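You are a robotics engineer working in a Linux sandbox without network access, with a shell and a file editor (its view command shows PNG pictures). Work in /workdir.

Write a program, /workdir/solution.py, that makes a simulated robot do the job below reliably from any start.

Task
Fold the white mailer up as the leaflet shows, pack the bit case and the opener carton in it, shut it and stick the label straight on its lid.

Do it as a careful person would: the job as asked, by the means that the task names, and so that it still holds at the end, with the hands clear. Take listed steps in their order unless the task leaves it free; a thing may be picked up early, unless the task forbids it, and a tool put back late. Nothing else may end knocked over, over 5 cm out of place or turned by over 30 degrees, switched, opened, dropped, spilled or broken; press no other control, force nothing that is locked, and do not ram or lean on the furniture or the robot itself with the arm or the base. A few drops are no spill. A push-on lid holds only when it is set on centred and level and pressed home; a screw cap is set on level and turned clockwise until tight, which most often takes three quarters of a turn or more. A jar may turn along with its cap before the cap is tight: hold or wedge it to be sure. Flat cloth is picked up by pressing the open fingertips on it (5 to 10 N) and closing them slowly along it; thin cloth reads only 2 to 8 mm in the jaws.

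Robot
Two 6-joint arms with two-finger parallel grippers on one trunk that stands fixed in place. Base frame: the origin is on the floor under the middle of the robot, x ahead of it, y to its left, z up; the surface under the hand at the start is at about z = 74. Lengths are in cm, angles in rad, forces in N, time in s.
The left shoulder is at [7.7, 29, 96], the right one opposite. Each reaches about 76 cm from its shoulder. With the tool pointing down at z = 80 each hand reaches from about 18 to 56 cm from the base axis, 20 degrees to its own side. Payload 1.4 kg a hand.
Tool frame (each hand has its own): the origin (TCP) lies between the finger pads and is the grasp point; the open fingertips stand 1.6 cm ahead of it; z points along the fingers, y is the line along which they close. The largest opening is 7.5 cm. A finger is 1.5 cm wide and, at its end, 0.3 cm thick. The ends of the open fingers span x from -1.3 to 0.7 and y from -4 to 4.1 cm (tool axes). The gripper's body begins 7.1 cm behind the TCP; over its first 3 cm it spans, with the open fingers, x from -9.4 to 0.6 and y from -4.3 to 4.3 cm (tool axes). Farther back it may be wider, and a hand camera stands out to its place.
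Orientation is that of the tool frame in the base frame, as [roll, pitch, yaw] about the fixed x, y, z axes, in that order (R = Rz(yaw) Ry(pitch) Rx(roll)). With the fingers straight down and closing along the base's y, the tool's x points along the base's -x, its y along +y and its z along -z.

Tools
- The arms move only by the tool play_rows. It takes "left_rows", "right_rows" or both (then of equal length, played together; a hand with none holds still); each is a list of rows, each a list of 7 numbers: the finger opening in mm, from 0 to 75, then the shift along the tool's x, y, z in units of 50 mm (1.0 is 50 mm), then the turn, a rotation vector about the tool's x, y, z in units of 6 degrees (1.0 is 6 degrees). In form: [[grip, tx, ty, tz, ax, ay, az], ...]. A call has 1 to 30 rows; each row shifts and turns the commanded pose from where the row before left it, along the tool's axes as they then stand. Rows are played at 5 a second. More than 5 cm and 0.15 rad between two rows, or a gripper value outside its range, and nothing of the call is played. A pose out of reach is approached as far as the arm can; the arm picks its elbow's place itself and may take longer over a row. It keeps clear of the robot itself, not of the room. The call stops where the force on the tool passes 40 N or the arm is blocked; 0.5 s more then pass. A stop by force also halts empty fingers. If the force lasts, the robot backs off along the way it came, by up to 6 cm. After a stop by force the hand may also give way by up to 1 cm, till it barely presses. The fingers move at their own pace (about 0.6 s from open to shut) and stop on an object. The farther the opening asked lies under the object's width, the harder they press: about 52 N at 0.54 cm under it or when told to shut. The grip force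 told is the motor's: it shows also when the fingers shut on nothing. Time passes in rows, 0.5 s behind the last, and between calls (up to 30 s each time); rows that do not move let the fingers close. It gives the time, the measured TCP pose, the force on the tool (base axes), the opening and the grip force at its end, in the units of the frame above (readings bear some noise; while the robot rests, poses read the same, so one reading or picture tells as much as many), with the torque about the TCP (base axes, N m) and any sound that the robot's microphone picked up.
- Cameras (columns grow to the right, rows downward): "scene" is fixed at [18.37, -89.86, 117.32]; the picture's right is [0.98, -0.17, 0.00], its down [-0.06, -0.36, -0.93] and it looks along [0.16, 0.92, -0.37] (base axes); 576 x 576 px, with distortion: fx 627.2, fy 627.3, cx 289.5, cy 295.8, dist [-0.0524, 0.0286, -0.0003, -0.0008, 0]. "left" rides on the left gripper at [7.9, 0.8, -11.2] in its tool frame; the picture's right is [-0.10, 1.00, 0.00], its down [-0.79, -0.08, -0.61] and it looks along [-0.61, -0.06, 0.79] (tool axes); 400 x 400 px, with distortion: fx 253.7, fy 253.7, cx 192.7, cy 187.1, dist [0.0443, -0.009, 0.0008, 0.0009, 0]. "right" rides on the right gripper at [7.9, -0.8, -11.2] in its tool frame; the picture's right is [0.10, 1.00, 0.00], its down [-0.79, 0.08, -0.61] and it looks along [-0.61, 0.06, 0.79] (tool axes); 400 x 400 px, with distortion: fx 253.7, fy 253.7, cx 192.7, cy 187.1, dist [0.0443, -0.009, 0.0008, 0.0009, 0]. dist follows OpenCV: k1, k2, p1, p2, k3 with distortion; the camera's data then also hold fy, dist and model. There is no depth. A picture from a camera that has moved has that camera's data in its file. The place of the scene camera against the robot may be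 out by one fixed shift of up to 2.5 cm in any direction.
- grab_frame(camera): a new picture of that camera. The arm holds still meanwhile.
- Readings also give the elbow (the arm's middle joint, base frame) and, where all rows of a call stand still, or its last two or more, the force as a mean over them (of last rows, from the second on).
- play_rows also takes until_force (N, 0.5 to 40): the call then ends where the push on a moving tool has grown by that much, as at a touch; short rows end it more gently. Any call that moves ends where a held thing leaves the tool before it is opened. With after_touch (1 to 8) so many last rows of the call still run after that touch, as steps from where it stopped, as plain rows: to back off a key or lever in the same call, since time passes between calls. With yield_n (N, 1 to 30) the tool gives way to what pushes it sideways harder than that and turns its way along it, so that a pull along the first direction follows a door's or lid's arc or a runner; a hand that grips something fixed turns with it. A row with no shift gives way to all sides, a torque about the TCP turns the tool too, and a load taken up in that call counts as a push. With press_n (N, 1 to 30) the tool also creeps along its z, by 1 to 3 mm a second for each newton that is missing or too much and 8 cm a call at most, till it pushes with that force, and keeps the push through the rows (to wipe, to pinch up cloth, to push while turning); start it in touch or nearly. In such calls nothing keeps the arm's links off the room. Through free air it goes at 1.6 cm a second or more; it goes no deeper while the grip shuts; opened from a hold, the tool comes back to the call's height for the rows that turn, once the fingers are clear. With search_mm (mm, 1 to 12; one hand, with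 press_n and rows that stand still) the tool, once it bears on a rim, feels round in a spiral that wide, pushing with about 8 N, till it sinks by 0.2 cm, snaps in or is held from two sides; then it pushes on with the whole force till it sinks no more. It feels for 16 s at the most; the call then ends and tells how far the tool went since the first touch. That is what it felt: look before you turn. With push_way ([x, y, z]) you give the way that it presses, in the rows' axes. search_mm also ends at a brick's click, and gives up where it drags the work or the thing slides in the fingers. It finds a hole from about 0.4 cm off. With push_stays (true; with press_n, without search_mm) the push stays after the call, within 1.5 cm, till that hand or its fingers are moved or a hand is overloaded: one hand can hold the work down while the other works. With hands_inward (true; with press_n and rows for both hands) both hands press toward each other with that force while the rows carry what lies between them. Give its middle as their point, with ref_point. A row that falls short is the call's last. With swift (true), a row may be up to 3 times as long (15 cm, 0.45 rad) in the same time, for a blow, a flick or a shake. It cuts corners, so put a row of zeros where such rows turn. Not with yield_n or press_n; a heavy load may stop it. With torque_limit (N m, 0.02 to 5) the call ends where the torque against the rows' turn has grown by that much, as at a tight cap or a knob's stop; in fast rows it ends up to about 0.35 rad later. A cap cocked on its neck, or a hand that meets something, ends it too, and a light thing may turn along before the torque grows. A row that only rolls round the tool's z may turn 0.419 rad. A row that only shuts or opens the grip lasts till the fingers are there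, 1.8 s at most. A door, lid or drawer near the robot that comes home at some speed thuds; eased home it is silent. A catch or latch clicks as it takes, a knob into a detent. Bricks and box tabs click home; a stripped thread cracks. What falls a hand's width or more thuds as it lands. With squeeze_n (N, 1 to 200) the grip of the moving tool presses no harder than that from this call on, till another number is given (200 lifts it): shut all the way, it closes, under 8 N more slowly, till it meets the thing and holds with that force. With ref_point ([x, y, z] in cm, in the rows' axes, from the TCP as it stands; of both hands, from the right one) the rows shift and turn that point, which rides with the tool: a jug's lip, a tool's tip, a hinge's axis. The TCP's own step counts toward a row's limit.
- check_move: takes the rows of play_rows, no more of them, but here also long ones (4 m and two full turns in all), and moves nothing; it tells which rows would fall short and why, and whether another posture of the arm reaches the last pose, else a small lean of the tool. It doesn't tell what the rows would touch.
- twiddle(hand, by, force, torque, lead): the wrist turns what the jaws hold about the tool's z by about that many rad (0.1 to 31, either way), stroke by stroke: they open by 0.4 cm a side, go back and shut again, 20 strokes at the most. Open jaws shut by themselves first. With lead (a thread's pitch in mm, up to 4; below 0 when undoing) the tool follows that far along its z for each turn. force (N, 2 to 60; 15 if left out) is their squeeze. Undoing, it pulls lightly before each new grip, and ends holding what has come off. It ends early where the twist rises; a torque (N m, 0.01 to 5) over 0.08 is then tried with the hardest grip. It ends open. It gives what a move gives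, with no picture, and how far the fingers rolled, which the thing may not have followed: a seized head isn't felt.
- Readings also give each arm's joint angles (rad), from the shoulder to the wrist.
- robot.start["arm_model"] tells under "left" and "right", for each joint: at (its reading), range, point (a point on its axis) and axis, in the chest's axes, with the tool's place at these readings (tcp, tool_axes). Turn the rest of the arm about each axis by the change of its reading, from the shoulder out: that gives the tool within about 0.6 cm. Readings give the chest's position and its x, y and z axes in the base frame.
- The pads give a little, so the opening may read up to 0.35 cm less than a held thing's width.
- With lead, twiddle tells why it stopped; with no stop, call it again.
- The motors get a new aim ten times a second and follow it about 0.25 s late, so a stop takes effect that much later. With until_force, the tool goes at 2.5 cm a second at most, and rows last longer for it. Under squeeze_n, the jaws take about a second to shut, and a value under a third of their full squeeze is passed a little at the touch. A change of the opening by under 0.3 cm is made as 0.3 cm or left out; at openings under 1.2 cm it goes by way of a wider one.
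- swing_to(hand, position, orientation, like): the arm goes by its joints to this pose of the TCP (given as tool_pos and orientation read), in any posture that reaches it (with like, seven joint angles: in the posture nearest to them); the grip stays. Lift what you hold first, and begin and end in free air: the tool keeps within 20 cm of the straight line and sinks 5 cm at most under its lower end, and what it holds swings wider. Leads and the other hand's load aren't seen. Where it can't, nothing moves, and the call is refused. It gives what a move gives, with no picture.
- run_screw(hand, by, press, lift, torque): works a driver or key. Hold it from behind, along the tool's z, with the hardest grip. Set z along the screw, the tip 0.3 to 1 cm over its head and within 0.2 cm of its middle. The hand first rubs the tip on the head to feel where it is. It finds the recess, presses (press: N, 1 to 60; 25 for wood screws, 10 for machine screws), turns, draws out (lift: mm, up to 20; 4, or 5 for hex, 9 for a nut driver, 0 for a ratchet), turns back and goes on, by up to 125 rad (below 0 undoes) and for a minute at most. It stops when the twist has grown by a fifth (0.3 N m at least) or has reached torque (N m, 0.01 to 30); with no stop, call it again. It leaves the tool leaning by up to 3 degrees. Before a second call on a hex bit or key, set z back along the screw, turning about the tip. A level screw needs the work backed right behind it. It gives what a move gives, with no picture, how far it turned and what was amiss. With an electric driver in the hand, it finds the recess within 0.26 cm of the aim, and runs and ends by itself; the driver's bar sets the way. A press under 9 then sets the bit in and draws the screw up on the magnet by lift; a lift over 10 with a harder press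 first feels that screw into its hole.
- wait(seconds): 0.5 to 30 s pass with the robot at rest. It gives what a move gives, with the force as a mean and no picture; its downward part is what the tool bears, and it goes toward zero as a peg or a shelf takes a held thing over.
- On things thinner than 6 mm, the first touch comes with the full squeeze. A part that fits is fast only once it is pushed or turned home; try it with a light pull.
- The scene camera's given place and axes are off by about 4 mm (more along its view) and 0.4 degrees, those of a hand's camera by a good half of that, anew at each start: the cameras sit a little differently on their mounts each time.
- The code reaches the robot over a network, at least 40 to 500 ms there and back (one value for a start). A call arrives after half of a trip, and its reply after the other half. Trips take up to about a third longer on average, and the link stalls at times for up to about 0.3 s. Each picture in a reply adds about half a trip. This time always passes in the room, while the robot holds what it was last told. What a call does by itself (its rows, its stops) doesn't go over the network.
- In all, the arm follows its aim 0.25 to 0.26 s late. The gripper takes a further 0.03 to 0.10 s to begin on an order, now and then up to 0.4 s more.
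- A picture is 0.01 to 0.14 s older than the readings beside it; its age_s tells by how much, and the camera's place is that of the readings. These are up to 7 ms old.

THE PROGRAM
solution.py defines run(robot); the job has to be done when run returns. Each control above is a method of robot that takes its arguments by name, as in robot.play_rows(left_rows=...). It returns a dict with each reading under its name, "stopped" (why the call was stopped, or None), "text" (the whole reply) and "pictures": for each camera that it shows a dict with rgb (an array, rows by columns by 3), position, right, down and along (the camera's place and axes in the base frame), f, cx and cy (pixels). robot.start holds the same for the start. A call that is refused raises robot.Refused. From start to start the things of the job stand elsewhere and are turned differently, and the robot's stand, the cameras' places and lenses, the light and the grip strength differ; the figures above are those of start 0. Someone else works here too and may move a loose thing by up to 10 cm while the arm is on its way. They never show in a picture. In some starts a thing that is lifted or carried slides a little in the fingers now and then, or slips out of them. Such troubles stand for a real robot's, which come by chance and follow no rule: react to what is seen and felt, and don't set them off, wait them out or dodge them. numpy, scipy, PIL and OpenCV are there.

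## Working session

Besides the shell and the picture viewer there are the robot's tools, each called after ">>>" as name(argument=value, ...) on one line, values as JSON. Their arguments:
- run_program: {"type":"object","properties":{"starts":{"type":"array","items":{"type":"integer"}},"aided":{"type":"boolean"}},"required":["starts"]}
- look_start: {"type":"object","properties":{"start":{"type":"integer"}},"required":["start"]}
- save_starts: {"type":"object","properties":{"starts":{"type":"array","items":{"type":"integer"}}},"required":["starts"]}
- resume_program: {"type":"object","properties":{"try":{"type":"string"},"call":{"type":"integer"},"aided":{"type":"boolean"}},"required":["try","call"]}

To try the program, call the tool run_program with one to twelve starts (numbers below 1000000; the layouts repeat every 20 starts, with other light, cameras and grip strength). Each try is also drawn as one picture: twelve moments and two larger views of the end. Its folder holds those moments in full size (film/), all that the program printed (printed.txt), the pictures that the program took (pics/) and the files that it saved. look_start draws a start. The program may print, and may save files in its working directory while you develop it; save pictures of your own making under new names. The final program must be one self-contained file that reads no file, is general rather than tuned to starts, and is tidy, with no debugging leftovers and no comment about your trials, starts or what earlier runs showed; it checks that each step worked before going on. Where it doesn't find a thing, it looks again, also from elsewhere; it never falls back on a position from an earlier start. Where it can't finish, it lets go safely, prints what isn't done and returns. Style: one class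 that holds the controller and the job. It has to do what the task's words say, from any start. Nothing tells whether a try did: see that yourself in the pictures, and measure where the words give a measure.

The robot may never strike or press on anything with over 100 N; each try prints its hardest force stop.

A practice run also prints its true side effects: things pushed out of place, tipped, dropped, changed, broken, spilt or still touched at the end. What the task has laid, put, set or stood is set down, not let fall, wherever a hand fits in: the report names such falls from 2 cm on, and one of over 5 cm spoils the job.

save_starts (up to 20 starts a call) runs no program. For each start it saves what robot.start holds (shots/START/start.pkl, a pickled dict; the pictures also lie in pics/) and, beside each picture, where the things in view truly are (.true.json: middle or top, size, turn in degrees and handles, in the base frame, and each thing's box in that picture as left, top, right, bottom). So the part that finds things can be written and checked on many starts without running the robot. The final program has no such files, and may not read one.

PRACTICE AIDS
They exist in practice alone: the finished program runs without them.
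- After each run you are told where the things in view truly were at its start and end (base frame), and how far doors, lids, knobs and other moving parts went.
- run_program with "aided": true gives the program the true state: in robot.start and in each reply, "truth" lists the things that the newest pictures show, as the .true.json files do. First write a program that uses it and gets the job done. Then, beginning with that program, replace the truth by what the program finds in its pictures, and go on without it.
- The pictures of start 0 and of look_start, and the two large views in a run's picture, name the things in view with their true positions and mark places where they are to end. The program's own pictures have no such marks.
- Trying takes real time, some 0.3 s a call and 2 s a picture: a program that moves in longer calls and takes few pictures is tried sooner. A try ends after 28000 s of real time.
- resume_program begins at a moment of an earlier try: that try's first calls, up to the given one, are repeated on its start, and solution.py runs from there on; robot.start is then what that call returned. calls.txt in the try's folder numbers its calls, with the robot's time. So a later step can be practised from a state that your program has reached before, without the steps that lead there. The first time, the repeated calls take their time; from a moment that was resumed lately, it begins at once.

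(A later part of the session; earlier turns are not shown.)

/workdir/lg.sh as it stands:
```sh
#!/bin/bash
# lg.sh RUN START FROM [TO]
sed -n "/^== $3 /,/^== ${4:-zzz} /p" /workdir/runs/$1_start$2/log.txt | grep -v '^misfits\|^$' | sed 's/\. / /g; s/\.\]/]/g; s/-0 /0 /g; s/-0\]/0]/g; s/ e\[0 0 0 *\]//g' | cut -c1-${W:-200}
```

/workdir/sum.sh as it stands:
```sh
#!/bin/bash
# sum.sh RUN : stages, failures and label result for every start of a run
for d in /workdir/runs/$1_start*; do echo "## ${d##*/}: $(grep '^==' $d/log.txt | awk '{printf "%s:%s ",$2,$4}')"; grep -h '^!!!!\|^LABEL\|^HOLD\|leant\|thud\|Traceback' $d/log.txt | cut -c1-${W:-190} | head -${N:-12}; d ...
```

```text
truly, parts that move: white mailer left inner wall turns from 90 (shut) to 0 (open) degrees: 0 at the start, 0 to 119.6 on the way, 100.5 at the end; white mailer left wall top turns from 90 (shut) to 0 (open) degrees: 0 at the start, 0 to 80.5 on the way, 78.7 at the end; white mailer left back ear turns from 90 (shut) to 0 (open) degrees: 0 at the start, -76.5 to 149.9 on the way, 89.5 at the end; white mailer left outer wall turns from 90 (shut) to 0 (open) degrees: -0 at the start, -0 to 90.4 on the way, 89.7 at the end; white mailer front wall turns from 90 (shut) to 0 (open) degrees: 0 at the start, 0 to 158.5 on the way, 82.7 at the end; white mailer left lid wing turns from 90 (shut) to 0 (open) degrees: 0 at the start, 0 to 168.9 on the way, 99.1 at the end; white mailer back wall turns from 90 (shut) to 0 (open) degrees: -0 at the start, -0 to 162.3 on the way, 91.2 at the end; white mailer right outer wall turns from 90 (shut) to 0 (open) degrees: -0 at the start, -0 to 90.4 on the way, 89.6 at the end
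Trying to stick the label on: the label is not seen on the lid.
Trying to stick the label on: the label is not seen on the lid.
Trying to stick the label on: the label is not seen on the lid.
Trying to stick the label on: the label is not seen on the lid.
Trying to stick the label on: the label is not seen on the lid.
Trying to stick the label on: the label is not seen on the lid.
Not done: stick the label on.

start 87: the program ran to its end; ended at 984 s after 486 calls; force stops 0; side effects: none; picture: runs/128_start87/film.png
truly, at the start (base frame, cm): white mailer middle [35.2, -14.4, 74.1], turned -94.0 degrees; bit case middle [37.1, 23.4, 74.9], turned -102.0 degrees; white mailer inside top [35.6, -14.4, 74.3], turned -94.0 degrees; opener carton middle [48.1, 13.2, 74.9], turned 125.0 degrees; label middle [46.0, -46.6, 81.5], turned -105.0 degrees; white mailer right outer wall middle [34.4, -26.8, 74.1], turned to -0.0 degrees (shut 90.0, open 0.0); white mailer right front ear middle [26.1, -25.2, 74.1], turned to -0.0 degrees (shut 90.0, open 0.0); white mailer right wall top middle [34.1, -30.3, 74.1], turned to 0.0 degrees (shut 90.0, open 0.0); white mailer front wall middle [26.7, -13.8, 74.1], turned to 0.0 degrees (shut 90.0, open 0.0); white mailer right back ear middle [42.8, -26.3, 74.1], turned to 0.0 degrees (shut 90.0, open 0.0); white mailer back wall middle [43.7, -14.9, 74.1], turned to -0.0 degrees (shut 90.0, open 0.0); white mailer right inner wall middle [33.9, -33.7, 74.1], turned to 0.0 degrees (shut 90.0, open 0.0); white mailer left inner wall middle [36.5, 5.0, 74.1], turned to 0.0 degrees (shut 90.0, open 0.0); white mailer left front ear middle [27.6, -2.5, 74.1], turned to -0.0 degrees (shut 90.0, open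 0.0); white mailer left wall top middle [36.3, 1.6, 74.1], turned to 0.0 degrees (shut 90.0, open 0.0); white mailer left outer wall middle [36.0, -1.9, 74.1], turned to -0.0 degrees (shut 90.0, open 0.0)
truly, at the end (base frame, cm): label middle [38.8, 8.9, 80.4], turned -78.0 degrees; white mailer right wall top middle [40.8, 1.5, 80.5], turned to 80.3 degrees (shut 90.0, open 0.0); white mailer left wall top middle [36.9, 19.1, 80.5], turned to 79.6 degrees (shut 90.0, open 0.0); white mailer left outer wall middle [36.8, 19.4, 77.3], turned to 89.6 degrees (shut 90.0, open 0.0); white mailer right outer wall middle [40.9, 1.2, 77.3], turned to 89.6 degrees (shut 90.0, open 0.0); white mailer left inner wall middle [36.9, 18.7, 77.5], turned to 99.7 degrees (shut 90.0, open 0.0); white mailer right inner wall middle [40.7, 1.9, 77.5], turned to 99.0 degrees (shut 90.0, open 0.0); white mailer right lid wing middle [40.7, 2.3, 77.9], turned to 90.6 degrees (shut 90.0, open 0.0); white mailer lid middle [38.9, 10.3, 80.2], turned to 91.3 degrees (shut 90.0, open 0.0); white mailer front wall middle [33.5, 9.1, 77.3], turned to 89.1 degrees (shut 90.0, open 0.0); white mailer tuck flap middle [33.8, 9.2, 77.2], turned to 88.3 degrees (shut 90.0, open 0.0); white mailer back wall middle [44.0, 11.5, 77.3], turned to 91.2 degrees (shut 90.0, open 0.0); white mailer leaflet middle [75.0, -11.7, 87.3], turned -89.0 degrees; label feeder middle [50.1, -47.7, 77.7], turned -105.0 degrees
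truly, parts that move: white mailer right outer wall turns from 90 (shut) to 0 (open) degrees: -0 at the start, -0 to 90.4 on the way, 89.6 at the end; white mailer right front ear turns from 90 (shut) to 0 (open) degrees: -0 at the start, -4 to 147.3 on the way, 89.5 at the end; white mailer right wall top turns from 90 (shut) to 0 (open) degrees: 0 at the start, 0 to 91.7 on the way, 80.3 at the end; white mailer front wall turns from 90 (shut) to 0 (open) degrees: 0 at the start, 0 to 136.7 on the way, 89.1 at the end; white mailer right back ear turns from 90 (shut) to 0 (open) degrees: 0 at the start, -77.4 to 147.6 on the way, 89.5 at the end; white mailer back wall turns from 90 (shut) to 0 (open) degrees: -0 at the start, -0 to 162.7 on the way, 91.2 at the end; white mailer right inner wall turns from 90 (shut) to 0 (open) degrees: 0 at the start, 0 to 107.1 on the way, 99 at the end; white mailer left inner wall turns from 90 (shut) to 0 (open) degrees: 0 at the start, 0 to 118.2 on the way, 99.7 at the end
```

```bash
cd /workdir && ./sum.sh 128 | cut -c1-220 && grep -H -E "LABEL|FAIL|HOLD" runs/128_start*/log.txt | cut -c1-220
```

```text
## 128_start33: prepare:0 clear:19 square:55 back:100 front:162 left:198 right:269 tuck:330 case:350 carton:376 wings:396 shut:428 peel:446 label:455 end:491 
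HOLD [-2.5  0.  20. ] [-2.5  0.  19.1] pictures 1 true skew 18.0 [38.8, -6.2, 84.1] 23 [36.9 -8.4 11.3]
LABEL [ 0.5 -1.7  6.4] 0.0 3
## 128_start53: prepare:0 clear:19 square:55 back:100 front:158 left:194 right:259 tuck:319 case:339 carton:365 wings:385 shut:417 peel:435 label:444 end:480 
HOLD [-2.5  0.  20. ] [-2.6  0.  18.4] pictures 1 true skew 18.0 [39.1, -6.8, 84.2] 23 [37.2 -8.7 11.2]
LABEL [ 0.6 -1.6  6.4] -0.3 3
## 128_start66: prepare:0 clear:19 square:27 back:72 front:134 left:170 right:226 tuck:298 case:318 carton:344 wings:364 shut:396 peel:414 label:423 end:453 
HOLD [-2.5  0.  45. ] [-2.5  0.  44.1] pictures 1 true skew 41.6 [39.1, -7.7, 84.2] 22 [37.  -8.6 11. ]
LABEL [-0.1 -1.7  6.4] 0.0 3
## 128_start77: prepare:0 clear:19 square:55 back:100 front:163 left:199 right:263 tuck:330 case:350 carton:399 wings:419 shut:451 peel:469 label:478 end:508 
!!!! FAIL pack the bit case the bit case slipped from the fingers ['pack:1655']
HOLD [-2.5  0.  55. ] [-2.5  0.  55. ] pictures 1 true skew 52.8 [39.2, -8.4, 84.5] 21 [36.9 -8.6 11.2]
LABEL [-0.8 -1.7  6.4] 1.2 3
## 128_start80: prepare:0 clear:19 square:59 back:96 front:153 left:189 right:247 tuck:308 case:328 carton:355 wings:375 shut:407 peel:425 label:434 end:464 
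!!!! FAIL make room the bit case has moved ['clear_table:1259', 'pick:1213', 'check:1207']
HOLD [-2.5  0.  25. ] [-2.5  0.  25. ] pictures 1 true skew 25.4 [38.9, -7.4, 84.3] 23 [37.  -8.8 11.2]
LABEL [-0.1 -1.6  6.4] -1.6 3
## 128_start81: prepare:0 clear:19 square:53 back:136 front:189 left:225 right:283 tuck:345 case:365 carton:391 wings:411 shut:443 peel:461 label:470 end:500 
HOLD [-2.5  0.  35. ] [-2.5  0.  35. ] pictures 1 true skew 34.7 [39.4, -7.5, 84.1] 22 [37.1 -8.5 11. ]
LABEL [ 0.2 -1.9  6.4] -1.8 3
## 128_start82: prepare:0 clear:19 square:59 back:104 front:162 left:198 right:301 tuck:373 case:393 carton:419 wings:439 shut:471 peel:489 label:498 end:528 
!!!! FAIL make room the bit case slipped from the fingers ['clear_table:1260']
!!!! FAIL fold the left side a move was stopped (stopped in row 4 (right hand): the force on the tool changed by as much as was asked; the commanded pose now lies on the row's line, as far a
HOLD [-2.5  0.  10. ] [-2.4  0.  10. ] pictures 1 true skew 9.8 [37.8, -7.0, 84.5] 22 [36.8 -8.4 11.2]
LABEL [-0.2 -2.   6.4] -0.8 3
## 128_start84: prepare:0 clear:19 square:27 back:72 front:135 left:171 right:246 tuck:308 case:328 carton:355 wings:376 shut:408 peel:426 label:435 end:465 
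HOLD [-2.5  0.  25. ] [-2.5  0.  23.9] pictures 1 true skew 22.2 [38.6, -7.5, 84.5] 22 [37.1 -8.5 11.3]
LABEL [-0.1 -2.1  6.4] -1.0 3
## 128_start85: prepare:0 clear:19 square:53 back:90 front:143 left:179 right:246 tuck:307 case:327 carton:353 wings:373 shut:405 peel:423 label:432 end:575 
HOLD [-2.5  0.  55. ] [-2.5  0.1 55. ] pictures 2 true skew 52.6 [39.5, -8.5, 84.7] 21 [37.1 -8.6 11.2]
LABEL [  5.3 -26.7  12.2] -10.8 90
!!!! FAIL stick the label on the label is not seen on the lid ['stick_label:123', 'stick_label:1865']
LABEL [  0.  -24.6   0.1] 13.8 1
!!!! FAIL stick the label on the label is not seen on the lid ['stick_label:123', 'stick_label:1865']
LABEL [ -0.4 -24.6   0.1] 12.9 1
!!!! FAIL stick the label on the label is not seen on the lid ['stick_label:123', 'stick_label:1865']
LABEL [ -0.4 -24.7   0.1] 12.0 1
!!!! FAIL stick the label on the label is not seen on the lid ['stick_label:123', 'stick_label:1865']
LABEL [ -0.3 -24.7   0.1] 12.0 1
!!!! FAIL stick the label on the label is not seen on the lid ['stick_label:123', 'stick_label:1865']
LABEL [ -0.5 -24.7   0.1] 11.3 1
## 128_start86: prepare:0 clear:19 square:27 back:72 front:129 left:165 right:224 tuck:288 case:308 carton:334 wings:354 shut:435 peel:453 label:462 end:492 
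!!!! FAIL fold the wings the opener carton has slid under a wing ['fold_wings:1749']
HOLD [-2.5  0.  45. ] [-2.5  0.  44. ] pictures 1 true skew 41.8 [39.1, -7.6, 84.2] 22 [36.9 -8.6 11. ]
LABEL [-0.1 -1.4  6.4] 0.1 3
## 128_start87: prepare:0 clear:19 square:53 back:106 front:159 left:195 right:258 tuck:331 case:351 carton:377 wings:397 shut:429 peel:447 label:456 end:486 
HOLD [-2.5  0.  25. ] [-2.5  0.  26.7] pictures 1 true skew 24.5 [39.1, -7.1, 84.6] 22 [37.2 -8.6 11.4]
LABEL [-0.3 -1.4  6.4] -0.7 3
## 128_start97: prepare:0 clear:19 square:55 back:100 front:163 left:199 right:265 tuck:327 case:347 carton:373 wings:393 shut:425 peel:443 label:452 end:482 
HOLD [-2.5  0.  40. ] [-2.5  0.  40. ] pictures 1 true skew 38.1 [39.0, -8.0, 84.6] 22 [37.2 -8.6 11.2]
LABEL [-0.4 -1.7  6.4] -1.0 3
runs/128_start33/log.txt:HOLD [-2.5  0.  20. ] [-2.5  0.  19.1] pictures 1 true skew 18.0 [38.8, -6.2, 84.1] 23 [36.9 -8.4 11.3]
runs/128_start33/log.txt:LABEL [ 0.5 -1.7  6.4] 0.0 3
runs/128_start53/log.txt:HOLD [-2.5  0.  20. ] [-2.6  0.  18.4] pictures 1 true skew 18.0 [39.1, -6.8, 84.2] 23 [37.2 -8.7 11.2]
runs/128_start53/log.txt:LABEL [ 0.6 -1.6  6.4] -0.3 3
runs/128_start66/log.txt:HOLD [-2.5  0.  45. ] [-2.5  0.  44.1] pictures 1 true skew 41.6 [39.1, -7.7, 84.2] 22 [37.  -8.6 11. ]
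runs/128_start66/log.txt:LABEL [-0.1 -1.7  6.4] 0.0 3
runs/128_start77/log.txt:!!!! FAIL pack the bit case the bit case slipped from the fingers ['pack:1655']
runs/128_start77/log.txt:HOLD [-2.5  0.  55. ] [-2.5  0.  55. ] pictures 1 true skew 52.8 [39.2, -8.4, 84.5] 21 [36.9 -8.6 11.2]
runs/128_start77/log.txt:LABEL [-0.8 -1.7  6.4] 1.2 3
runs/128_start80/log.txt:!!!! FAIL make room the bit case has moved ['clear_table:1259', 'pick:1213', 'check:1207']
runs/128_start80/log.txt:HOLD [-2.5  0.  25. ] [-2.5  0.  25. ] pictures 1 true skew 25.4 [38.9, -7.4, 84.3] 23 [37.  -8.8 11.2]
runs/128_start80/log.txt:LABEL [-0.1 -1.6  6.4] -1.6 3
runs/128_start81/log.txt:HOLD [-2.5  0.  35. ] [-2.5  0.  35. ] pictures 1 true skew 34.7 [39.4, -7.5, 84.1] 22 [37.1 -8.5 11. ]
runs/128_start81/log.txt:LABEL [ 0.2 -1.9  6.4] -1.8 3
runs/128_start82/log.txt:!!!! FAIL make room the bit case slipped from the fingers ['clear_table:1260']
runs/128_start82/log.txt:!!!! FAIL fold the left side a move was stopped (stopped in row 4 (right hand): the force on the tool changed by as much as was asked; the commanded pose now lies on the row's line, as far along 
runs/128_start82/log.txt:HOLD [-2.5  0.  10. ] [-2.4  0.  10. ] pictures 1 true skew 9.8 [37.8, -7.0, 84.5] 22 [36.8 -8.4 11.2]
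runs/128_start82/log.txt:LABEL [-0.2 -2.   6.4] -0.8 3
runs/128_start84/log.txt:HOLD [-2.5  0.  25. ] [-2.5  0.  23.9] pictures 1 true skew 22.2 [38.6, -7.5, 84.5] 22 [37.1 -8.5 11.3]
runs/128_start84/log.txt:LABEL [-0.1 -2.1  6.4] -1.0 3
runs/128_start85/log.txt:HOLD [-2.5  0.  55. ] [-2.5  0.1 55. ] pictures 2 true skew 52.6 [39.5, -8.5, 84.7] 21 [37.1 -8.6 11.2]
runs/128_start85/log.txt:LABEL [  5.3 -26.7  12.2] -10.8 90
runs/128_start85/log.txt:!!!! FAIL stick the label on the label is not seen on the lid ['stick_label:123', 'stick_label:1865']
runs/128_start85/log.txt:LABEL [  0.  -24.6   0.1] 13.8 1
runs/128_start85/log.txt:!!!! FAIL stick the label on the label is not seen on the lid ['stick_label:123', 'stick_label:1865']
runs/128_start85/log.txt:LABEL [ -0.4 -24.6   0.1] 12.9 1
runs/128_start85/log.txt:!!!! FAIL stick the label on the label is not seen on the lid ['stick_label:123', 'stick_label:1865']
runs/128_start85/log.txt:LABEL [ -0.4 -24.7   0.1] 12.0 1
runs/128_start85/log.txt:!!!! FAIL stick the label on the label is not seen on the lid ['stick_label:123', 'stick_label:1865']
runs/128_start85/log.txt:LABEL [ -0.3 -24.7   0.1] 12.0 1
runs/128_start85/log.txt:!!!! FAIL stick the label on the label is not seen on the lid ['stick_label:123', 'stick_label:1865']
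runs/128_start85/log.txt:LABEL [ -0.5 -24.7   0.1] 11.3 1
runs/128_start85/log.txt:!!!! FAIL stick the label on the label is not seen on the lid ['stick_label:123', 'stick_label:1865']
runs/128_start86/log.txt:!!!! FAIL fold the wings the opener carton has slid under a wing ['fold_wings:1749']
runs/128_start86/log.txt:HOLD [-2.5  0.  45. ] [-2.5  0.  44. ] pictures 1 true skew 41.8 [39.1, -7.6, 84.2] 22 [36.9 -8.6 11. ]
runs/128_start86/log.txt:LABEL [-0.1 -1.4  6.4] 0.1 3
runs/128_start87/log.txt:HOLD [-2.5  0.  25. ] [-2.5  0.  26.7] pictures 1 true skew 24.5 [39.1, -7.1, 84.6] 22 [37.2 -8.6 11.4]
runs/128_start87/log.txt:LABEL [-0.3 -1.4  6.4] -0.7 3
runs/128_start97/log.txt:HOLD [-2.5  0.  40. ] [-2.5  0.  40. ] pictures 1 true skew 38.1 [39.0, -8.0, 84.6] 22 [37.2 -8.6 11.2]
runs/128_start97/log.txt:LABEL [-0.4 -1.7  6.4] -1.0 3
```

```bash
cd /workdir && grep -n "def " src/4_steps.py && sed -n '/def label_grasp/,$p' src/4_steps.py
```

```text
3:    def item_grasp(self, item, target):
12:    def pick(self, name, target):
14:        def check():
30:    def grip_item(self, name):
33:    def carry(self, ways, frame, step=2.5):
41:    def set_down(self, frame, level):
54:    def clear_table(self):
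56:        def corners(name, frame):
72:    def slide(self, target):
74:        def touch(hand, part=0, z=0):
78:        def dragged(hand):
92:    def centre(self):
103:    def lift_wing(self, radius):
107:        def finger(y, z):
124:    def raise_lid(self):
126:        def under(x, y, z):
145:    def lid_angles(self):
149:    def take_lid(self, way):
155:    def drag_blank(self, pinch, trail):
170:    def fold_back_wall(self):
206:    def raise_front_wall(self):
211:        def held(lift):
214:        def wall(angle, force=0, radius=3.3):
217:        def scoop(x, z, angle=44):
240:    def fold_front_wall(self):
262:    def take_front_wall(self):
272:    def fold_ears(self, hand):
274:        def back(angle, turned=None):
280:        def front(angle, turned=None):
299:    def raise_flap(self, hand):
323:    def roll_flap(self, hand):
338:    def guide_wall(self, hand):
347:    def seat_tabs(self, hand):
369:    def note_side(self, hand, *angles):
373:    def side_locked(self, hand):
376:    def fold_side(self, hand):
397:    def hold_by_front(self):
405:    def hold_by_side(self, target=SECOND_PLACE):
423:    def crease_tuck(self):
442:    def stand_box(self):
455:    def packing_place(self):
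458:    def pack(self, name):
474:    def centre_carton(self):
478:        def way(share, z):
496:    def crease_wings(self):
500:        def wing(hand, angle, **offsets):
519:    def swing_lid(self, angle, rest, pull=0):
526:        def clamp(places, grip=None, **options):
545:    def fold_wings(self):
560:    def lower_lid(self):
580:    def shut(self):
599:    def label_grasp(self, label):
601:        def room(choice):
610:    def peel_label(self):
624:    def measure_hold(self, hold):
639:    def lay_label(self):
655:    def stick_label(self):
678:    def prepare(self):
685:    def square_blank(self):
689:    def steps(self):
708:    def let_go(self):
718:    def attempt(self, name, *actions):
727:    def complete(self, name, step, doubts):
729:        def review():
736:    def run(self):
745:def run(robot):
    def label_grasp(self, label):
        """The droop and the hold that leave the right arm most room both to peel the label and to lay it."""
        def room(choice):
            grip = vec(LABEL_GRIP, 0, LABEL_HEIGHT), label_axes(choice[0], choice[1][2])
            peel = [shifted(grip, x=x, z=z) for x, z in ((-4, 4), (-4, 0.8), (0, 0), (1, 8))]
            lay = [label_way(*choice, 7), label_way(*choice, 0.7), shifted(label_way(*choice, 1.8), x=-3)]
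            return min(self.slack(RIGHT, peel, label), self.slack(RIGHT, lay, self.box), 0.2) - choice[0] / 500

        return max(((droop, vec(LABEL_GRIP, 0, skew)) for droop in range(25, 61, 5) for skew in range(10, 56, 5)),
                   key=room)

    def peel_label(self):
        label = self.find(RIGHT, 'label')
        droop, hold = self.label_grasp(label)
        grip = vec(LABEL_GRIP, 0, LABEL_HEIGHT), label_axes(droop, hold[2])
        self.fly(RIGHT, shifted(grip, x=-4, z=4), shifted(grip, x=-4, z=0.8), grip=30, frame=label)
        self.go(RIGHT, shifted(grip, x=-2, z=0.3), grip, step=0.8, frame=label, until_force=20)
        self.set_grip(0, RIGHT)
        self.go(RIGHT, *[shifted(grip, x=x, z=z) for x, z in ((0, 1), (0.3, 2.5), (0.8, 4.5), (1, 7), (0, 9))],
                step=0.6, frame=label)
        shot = self.shoot(RIGHT)
        points = to_base(label, list(itertools.product((1, 2, 3), (-2, 0, 2), [LABEL_HEIGHT])))
        self.expect((sample(shot['light'], project(shot, points)) > 0).mean() < 0.3, 'the label stayed on its feeder')
        self.label_hold = droop, hold

    def measure_hold(self, hold):
        """Show the label to the left camera, to see how it really sits in the right hand."""
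        self.fly(RIGHT, (vec(37, -8.5, 11), rot_z(65) @ label_axes(18, 0)), step=2.5, frame=ORIGIN)
        point, axes = self.tip(RIGHT, ORIGIN)
        plane = axes @ label_axes(0, hold[2]).T @ rot_y(4)
        for view in (tool(-60, 20), tool(-40, 24)):
            self.fly(LEFT, (point - hold[0] * plane[:, 0] - 11 * view[:, 2], view), grip=75, frame=ORIGIN)
            seen = spot(seen_from(self.shoot_past_fingers(LEFT), point + TABLE * EZ, plane), 'label')
            if seen and seen[1] < 0.8 and np.linalg.norm(seen[0][:2] - VIEW_CENTRE[:2]) < 5:
                grip = to_frame(seen[0], VIEW_CENTRE)[:2]
                hold = vec(*np.clip(hold[:2], grip - 0.4, grip + 0.4), hold[2] - seen[0][2])
                break
        self.withdraw(LEFT)
        return hold

    def lay_label(self):
        """Lay the label down from its far end, hold that end down with the left hand and let go."""
        droop, hold = self.label_hold
        hold = self.measure_hold(hold)
        self.look()
        self.fly(RIGHT, label_way(droop, hold, 8), step=2.5)
        touch = (SIZES['label'][0] / 2 - hold[0]) * sin(droop)
        self.go(RIGHT, *[label_way(droop, hold, height) for height in np.linspace(touch + 0.5, 0.7, 5)], step=0.5)
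        self.fly(LEFT, lid_touch(LEFT, 3, 9, 5), lid_touch(LEFT, 2.8, z=2), grip=0)
        self.go(LEFT, lid_touch(LEFT, 2.8), lid_touch(LEFT, 2.8, force=6), step=0.6)
        release = label_way(droop, hold, 1.2)
        self.go(RIGHT, release, grip=12)
        self.label_hold = None
        self.go(RIGHT, shifted(release, x=-3, z=0.6), step=0.5, free=True)
        self.go(RIGHT, shifted(release, x=-3, z=4), free=True)

    def stick_label(self):
        """Lay the label, rub it flat while the right hand holds the box, and see that its print is on the lid."""
        if self.label_hold:
            self.lay_label()
        self.withdraw(RIGHT)
        self.press(RIGHT, [lid_touch(RIGHT, 0, -6, 4), lid_touch(RIGHT, 0, -5.4)], 13, grip=0)
        for y in (0, 1.8, -1.8):
            self.go(LEFT, *[lid_touch(LEFT, x, y, z, force) for x, z, force in (
                (3.2, 0.8, 0), (3.2, 0, 0), (3.2, 0, 4), (-3.6, 0, 4), (-3.6, 0, 0), (-3.6, 0.8, 0))], step=1)
        self.go(LEFT, lid_touch(LEFT, -3, z=3), lid_touch(LEFT, 0, 12, 8), free=True)
        self.go(RIGHT, lid_touch(RIGHT, 0, -5.4), lid_touch(RIGHT, 0, -6, 4), free=True)
        self.withdraw(*HANDS)
        self.look(LID_DOUBTS)
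        self.expect(self.folds['lid'] > 82, 'the lid has come open')
        centre = to_base(self.box, LABEL_PLACE)
        self.fly(LEFT, self.overlook(LEFT, centre - TABLE * EZ, 12), frame=ORIGIN)
        shot = seen_from(self.shoot(LEFT), centre, rot_z(self.box[2]))
        light = top_view(shot, shot['light'], VIEW_CENTRE[0] + np.arange(-4, 4, 0.1), np.arange(-3, 3, 0.1), 0)
        self.withdraw(LEFT)
        self.expect((light < cv2.blur(light, (15, 15)) - 0.1).mean() > 0.04, 'the label is not seen on the lid')

    # ------------------------------------------------------------ the whole job

    def prepare(self):
        """Find the blank and choose its place: nearer, clear of the leaflet, but with its floor still on the table."""
        self.find_blank()
        self.table_front = max(self.table_front, to_base(self.box, RIM_POINTS)[:, 0].min())
        self.flat_place = vec(np.clip(self.box[0] - 6, 28.3, 35.5), 0, 0)
        self.survey(WIDE_STATIONS)

    def square_blank(self):
        self.centre()
        self.survey(CLOSE_STATIONS)

    def steps(self):
        """Each step's name, its method, and the angles at which a failed attempt may leave its folds."""
        return [
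            ('find the mailer', self.prepare, None),
            ('make room', self.clear_table, None),
            ('square the mailer', self.square_blank, None),
            ('fold the back wall', self.fold_back_wall,
             {'back': range(0, 110, 12), 'lid': range(-30, 31, 15), **WING_DOUBTS}),
            ('fold the front wall', self.fold_front_wall, {'front': range(0, 110, 12)}),
            ('fold the left side', lambda: self.fold_side(LEFT), side_doubts(LEFT)),
            ('fold the right side', lambda: self.fold_side(RIGHT), side_doubts(RIGHT)),
            ('crease the tuck flap', self.crease_tuck, {'tuck': range(0, 70, 15)}),
            ('pack the bit case', lambda: self.pack('bit case'), {}),
            ('pack the opener carton', lambda: self.pack('opener carton'), {}),
            ('fold the wings', self.fold_wings, WINGS_DOUBTS),
            ('shut the lid', self.shut, LID_DOUBTS),
            ('peel the label', self.peel_label, {}),
            ('stick the label on', self.stick_label, None)]

    def let_go(self):
        """Put back what is being carried and take both hands off the work."""
        if self.carried:
            name, axes, _ = self.carried
            self.carry([shifted(self.tip(LEFT), z=10 - self.tip(LEFT)[0][2])], self.box)
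            self.carry(self.swing(LEFT, (10 * EZ, axes), self.items[name]), self.items[name])
            self.set_down(self.items[name], 0)
        for hand in HANDS:
            self.back_out(hand)

    def attempt(self, name, *actions):
        try:
            for action in actions:
                action()
        except (RuntimeError, self.robot.Refused) as trouble:
            print(f'Trying to {name}: {trouble}.')
            return False
        return True

    def complete(self, name, step, doubts):
        """Do a step; after a failure, let go, see how things stand and take it up again."""
        def review():
            if doubts is not None:
                self.withdraw(*HANDS)
                self.look(doubts)

        return self.attempt(name, step) or any(self.attempt(name, self.let_go, review, step) for _ in range(5))

    def run(self):
        steps = self.steps()
        while steps and self.complete(*steps[0]):
            del steps[0]
        if steps:
            any(self.attempt('let go', self.let_go) for _ in range(3))
            print('Not done: ' + ', '.join(name for name, *_ in steps) + '.')


def run(robot):
    MailerJob(robot).run()
```

```bash
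cd /workdir && W=260 ./lg.sh 128 85 peel | head -70; ls runs/128_start85 runs/128_start85/film; ls runs/128_start85/pics | tail -40
```

```text
== peel call 423
424 [734] peel_label:1802 R[-9.2 -43.4 21.3] e[0 0.2 0 ] F[-3 1 -1] o7.5 | box[-0.2 -0.1  0.4]
426 [736] peel_label:1802 R[-8.1 -39.6 19.5] e[-0.1 0 0.1] F[-4 1 -2] o7.5 
found label [ 39  -29.9 -13.2] error [0.01, 0.21] -0.5 pictures 2
428 [742] peel_label:1805 R[-13.1 -37.2 8.3] e[-0.1 0.1 0 ] F[-1 1 3] o3.01 
429 [744] peel_label:1806 R[-9.2 -38.8 7.6] e[0.1 0 0.1] F[-2 1 2] o3.01 
430 [745] peel_label:1807 R[-9 -38.8 8 ] e[0.2 0 0.5] F[0 2 4] o0.06 
431 [750] peel_label:1808 R[-9.1 -38.9 16.4] e[0.1 -0.1 -0.1] F[2 0 -2] o0.03 
== label call 432
433 [753] measure_hold:1817 R[-5.3 -18.5 11.2] e[0.1 -0.1 0.2] F[0 0 2] o0.03 
434 [756] measure_hold:1821 L[-4.3 -14.9 20.6] e[-0.1 0.1 -0.4] F[-3 6 -2] o7.47 
436 [758] measure_hold:1821 L[-5.8 -15.1 20.4] e[0 0.1 -0.3] F[3 -6 1] o7.47 
438 [762] measure_hold:1827 L[-1.2 21.2 15.2] e[-0.2 0.2 0.2] F[3 1 0] o7.47 
HOLD [-2.5  0  55 ] [-2.5  0.1 55 ] pictures 2 true skew 52.6 [39.5, -8.5, 84.7] 21 [37.1 -8.6 11.2]
441 LOOK lay_label:1834 [39.2 10.6 9.7] w0.07 222/251 ERR [0.1 0.1 -0.4] Lwing-9
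442 [766] lay_label:1835 R[-0.9 -1.8 14.6] e[0.1 -0.1 0.1] F[-3 0 2] o0.03 
443 [770] lay_label:1837 R[-2.1 -1.2 8.9] e[0.4 0.4 1.7] F[-3 -3 10] o0.03 
444 [773] lay_label:1838 L[2.4 -2 9 ] e[-0.4 -0.2 0.1] F[-4 2 2] o0.0 
445 [775] lay_label:1839 L[3.2 -1.8 6.9] e[0.4 0 0 ] F[-2 1 4] o0.0 
446 [777] lay_label:1841 R[-1.7 -1.3 9.4] e[0.6 0.4 1.8] F[1 -1 3] o1.18 | box[0   0.2  0.9]
447 [779] lay_label:1843 R[-4.6 -1.5 9.2] e[0.8 0.1 1 ] F[2 0 -1] o1.21 | box[-0.4  0.1 -1.4]
448 [780] lay_label:1844 R[-5.5 -1.7 11 ] e[-0.1 0 -0.6] F[2 1 -4] o1.24 
449 [786] stick_label:1850 R[-1 -20.9 14.7] e[0 0.1 -0.3] F[1 1 -1] o7.47 
450 [788] stick_label:1851 R[-0.1 -8 8.1] e[-0.1 -0.9 -0.2] F[0 -3 1] o0.03 | box[-0.3  1.4 -4.3]
451 [790] stick_label:1851 R[0.2 -6.1 7.8] e[0.2 1.1 1.3] F[0 -6 13] o0.03 | box[ 0.4  3.5 -7.7]
452 [791] stick_label:1851 R[0.3 -6.3 7.7] e[0.3 0.8 -0.1] F[-2 -1 11] o0.03 
453 [794] stick_label:1853 L[-3.6 -1.7 7.5] e[0 0 -0.2] F[0 -1 -2] o0.0 
454 [799] stick_label:1853 L[-3.6 0 7.4] e[0 0 -0.2] F[1 1 -3] o0.0 
455 [803] stick_label:1853 L[-3.5 -3.5 7.3] e[0.1 0 -0.3] F[1 0 -2] o0.0 
456 [806] stick_label:1855 L[-0.2 10.4 14.6] e[-0.2 0.2 -0.3] F[-3 -1 -1] o0.0 
457 [808] stick_label:1856 R[-0.2 -7.2 10.8] e[-0.2 0.6 -0.1] F[-1 0 0] o0.0 
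458 [810] stick_label:1857 L[-0.9 20.8 15 ] e[0.1 -0.1 0 ] F[0 -1 -2] o7.5 R[-0.9 -21 15.1] e[0.1 0 0.1] F[6 1 0] o7.5 
461 LOOK stick_label:1858 [39.2 14.2 1.8] w0.06 241/331 ERR [0.2 0.1 -0.2] Lwing-9
462 [817] stick_label:1861 L[1.7 0.8 18.1] e[0.1 -0.1 0 ] F[-5 1 -1] o7.5 | box[-0.2 -0.1  0.2]
464 [822] stick_label:1864 L[-1 16.9 15 ] e[0 0.1 0 ] F[-3 -2 -1] o7.5 
LABEL [  5.3 -26.7  12.2] -10.8 90
!!!! FAIL stick the label on the label is not seen on the lid ['stick_label:123', 'stick_label:1865']
466 [823] back_out:1045 L[-1 16.9 15 ] F[-1 -1 -1] o7.5 
467 [825] back_out:1050 L[-2.1 19.8 21.3] e[-0.1 0.1 -0.1] F[0 -1 -1] o7.5 
468 [826] back_out:1045 R[1.8 -24.5 15.1] e[0 0.1 0 ] F[-1 -1 0] o7.5 
469 [827] stick_label:1850 R[-1.2 -21 14.9] e[-0.2 0 -0.1] F[4 2 1] o7.5 
470 [830] stick_label:1851 R[0.3 -7.1 8.5] e[0.3 0 0.2] F[0 0 1] o0.0 
471 [831] stick_label:1851 R[0.1 -7 6.6] e[0.1 0.1 0.1] F[0 1 2] o0.0 
472 [832] stick_label:1851 R[0.5 -7 6.3] e[0.5 0.1 -0.3] F[1 1 11] o0.0 
474 [842] stick_label:1853 L[-3.6 -1.8 7.6] F[0 0 -2] o7.5 
475 [846] stick_label:1853 L[-3.5 0 7.7] e[0.1 0 0.1] F[3 1 -2] o7.5 | front 83
476 [851] stick_label:1853 L[-3.5 -3.5 7.7] e[0.1 0.1 0.1] F[1 1 -4] o7.5 
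477 [853] stick_label:1855 L[-0.1 10 15 ] e[-0.1 -0.2 0.2] F[-3 -2 -1] o7.5 
478 [855] stick_label:1856 R[0.1 -7.6 10.5] e[0.1 0.1 -0.3] F[-2 1 -3] o0.0 
479 [857] stick_label:1857 L[-0.9 16.8 15.1] e[0.1 -0.1 0.1] F[3 1 1] o7.5 R[-0.9 -20.8 15.1] e[0.1 0.2 0.1] F[5 3 0] o7.5 
482 LOOK stick_label:1858 [39.1 14.1 2.7] w0.05 224/300 ERR [0.1 0 0.3] front+6 Lwing-9
483 [864] stick_label:1861 L[1.7 0.8 18.2] e[0.1 0 0.1] F[-4 0 -1] o7.5 
485 [869] stick_label:1864 L[-1.1 17.1 15 ] e[-0.1 0.1 0 ] F[4 0 1] o7.5 
LABEL [  0  -24.6   0.1] 13.8 1
!!!! FAIL stick the label on the label is not seen on the lid ['stick_label:123', 'stick_label:1865']
487 [870] back_out:1045 L[-1.1 17.1 15 ] e[0.1 0 0 ] F[-3 -1 -1] o7.5 
488 [872] back_out:1050 L[-2.1 19.7 21.3] e[0 -0.1 -0.1] F[0 -1 -1] o7.5 
489 [873] back_out:1045 R[-1.1 -20.7 15.1] F[2 1 0] o7.5 
490 [874] stick_label:1850 R[-1 -21 15.2] e[0 0 0.2] F[-3 -1 -1] o7.5 
491 [877] stick_label:1851 R[0 -7.3 8.5] e[0 -0.1 0.2] F[0 -1 2] o0.0 
492 [878] stick_label:1851 R[0 -7.1 6.6] e[0 0 0.1] F[0 0 2] o0.0 
493 [879] stick_label:1851 R[0.3 -7.1 6.2] e[0.3 0.1 -0.3] F[-2 -1 13] o0.0 
495 [888] stick_label:1853 L[-3.5 -1.7 7.6] e[0.1 0.1 0 ] F[-1 0 -1] o7.5 
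496 [893] stick_label:1853 L[-3.5 0.3 7.5] e[0.1 0.2 -0.1] F[0 0 -2] o7.5 
497 [898] stick_label:1853 L[-3.4 -3.5 7.6] e[0.2 0.1 -0.1] F[0 1 -2] o7.5 
498 [900] stick_label:1855 L[0 10.3 14.9] F[-4 -2 0] o7.5 
499 [902] stick_label:1856 R[-0.2 -7.9 10.5] e[-0.2 -0.1 -0.3] F[0 0 -2] o0.0 
500 [904] stick_label:1857 L[-0.9 16.7 15.2] e[0.1 -0.2 0.2] F[4 2 1] o7.5 R[-0.9 -20.8 14.9] e[0.1 0.2 -0.1] F[5 3 0] o7.5 
503 LOOK stick_label:1858 [38.9 14.1 3.7] w0.05 215/289 ERR [-0.1 0 0.3] front+6 Lwing-9
504 [910] stick_label:1861 L[1.8 0.8 18.2] e[0.1 0 0.1] F[-5 2 -1] o7.5 | box[ 0.1 0  -0.3]
runs/128_start85:
calls.txt
ck_back.pkl
ck_carton.pkl
ck_case.pkl
ck_clear.pkl
ck_end.pkl
ck_front.pkl
ck_label.pkl
ck_left.pkl
ck_peel.pkl
ck_prepare.pkl
ck_right.pkl
ck_shut.pkl
ck_square.pkl
ck_tuck.pkl
ck_wings.pkl
done_464.pkl
done_485.pkl
done_506.pkl
done_528.pkl
done_550.pkl
done_572.pkl
fail_465.pkl
fail_486.pkl
fail_507.pkl
fail_529.pkl
fail_551.pkl
fail_573.pkl
film
film.png
find_023.pkl
find_027.pkl
find_029.pkl
find_042.pkl
find_340.pkl
find_360.pkl
find_427.pkl
hold_438.pkl
log.txt
look_106.pkl
look_127.pkl
look_143.pkl
look_160.pkl
look_185.pkl
look_197.pkl
look_206.pkl
look_246.pkl
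look_257.pkl
look_269.pkl
look_278.pkl
look_307.pkl
look_315.pkl
look_327.pkl
look_337.pkl
look_357.pkl
look_377.pkl
look_390.pkl
look_405.pkl
look_423.pkl
look_441.pkl
look_461.pkl
look_482.pkl
look_503.pkl
look_525.pkl
look_547.pkl
look_569.pkl
pics
printed.txt
solution.py
survey_019.pkl
survey_090.pkl
trace.pkl

runs/128_start85/film:
00_0s.png
01_70s.png
02_132s.png
03_201s.png
04_341s.png
05_478s.png
06_598s.png
07_731s.png
08_869s.png
09_954s.png
10_1013s.png
11_1064s.png
540_left.json
540_left.png
541_right.json
541_right.png
542_scene.json
542_scene.png
544_left.json
544_left.png
546_scene.json
546_scene.png
562_left.json
562_left.png
563_right.json
563_right.png
564_scene.json
564_scene.png
566_left.json
566_left.png
568_scene.json
568_scene.png
584_left.json
584_left.png
585_right.json
585_right.png
586_scene.json
586_scene.png
588_left.json
588_left.png
590_scene.json
590_scene.png
606_left.json
606_left.png
607_right.json
607_right.png
608_scene.json
608_scene.png
610_left.json
610_left.png
612_scene.json
612_scene.png
```

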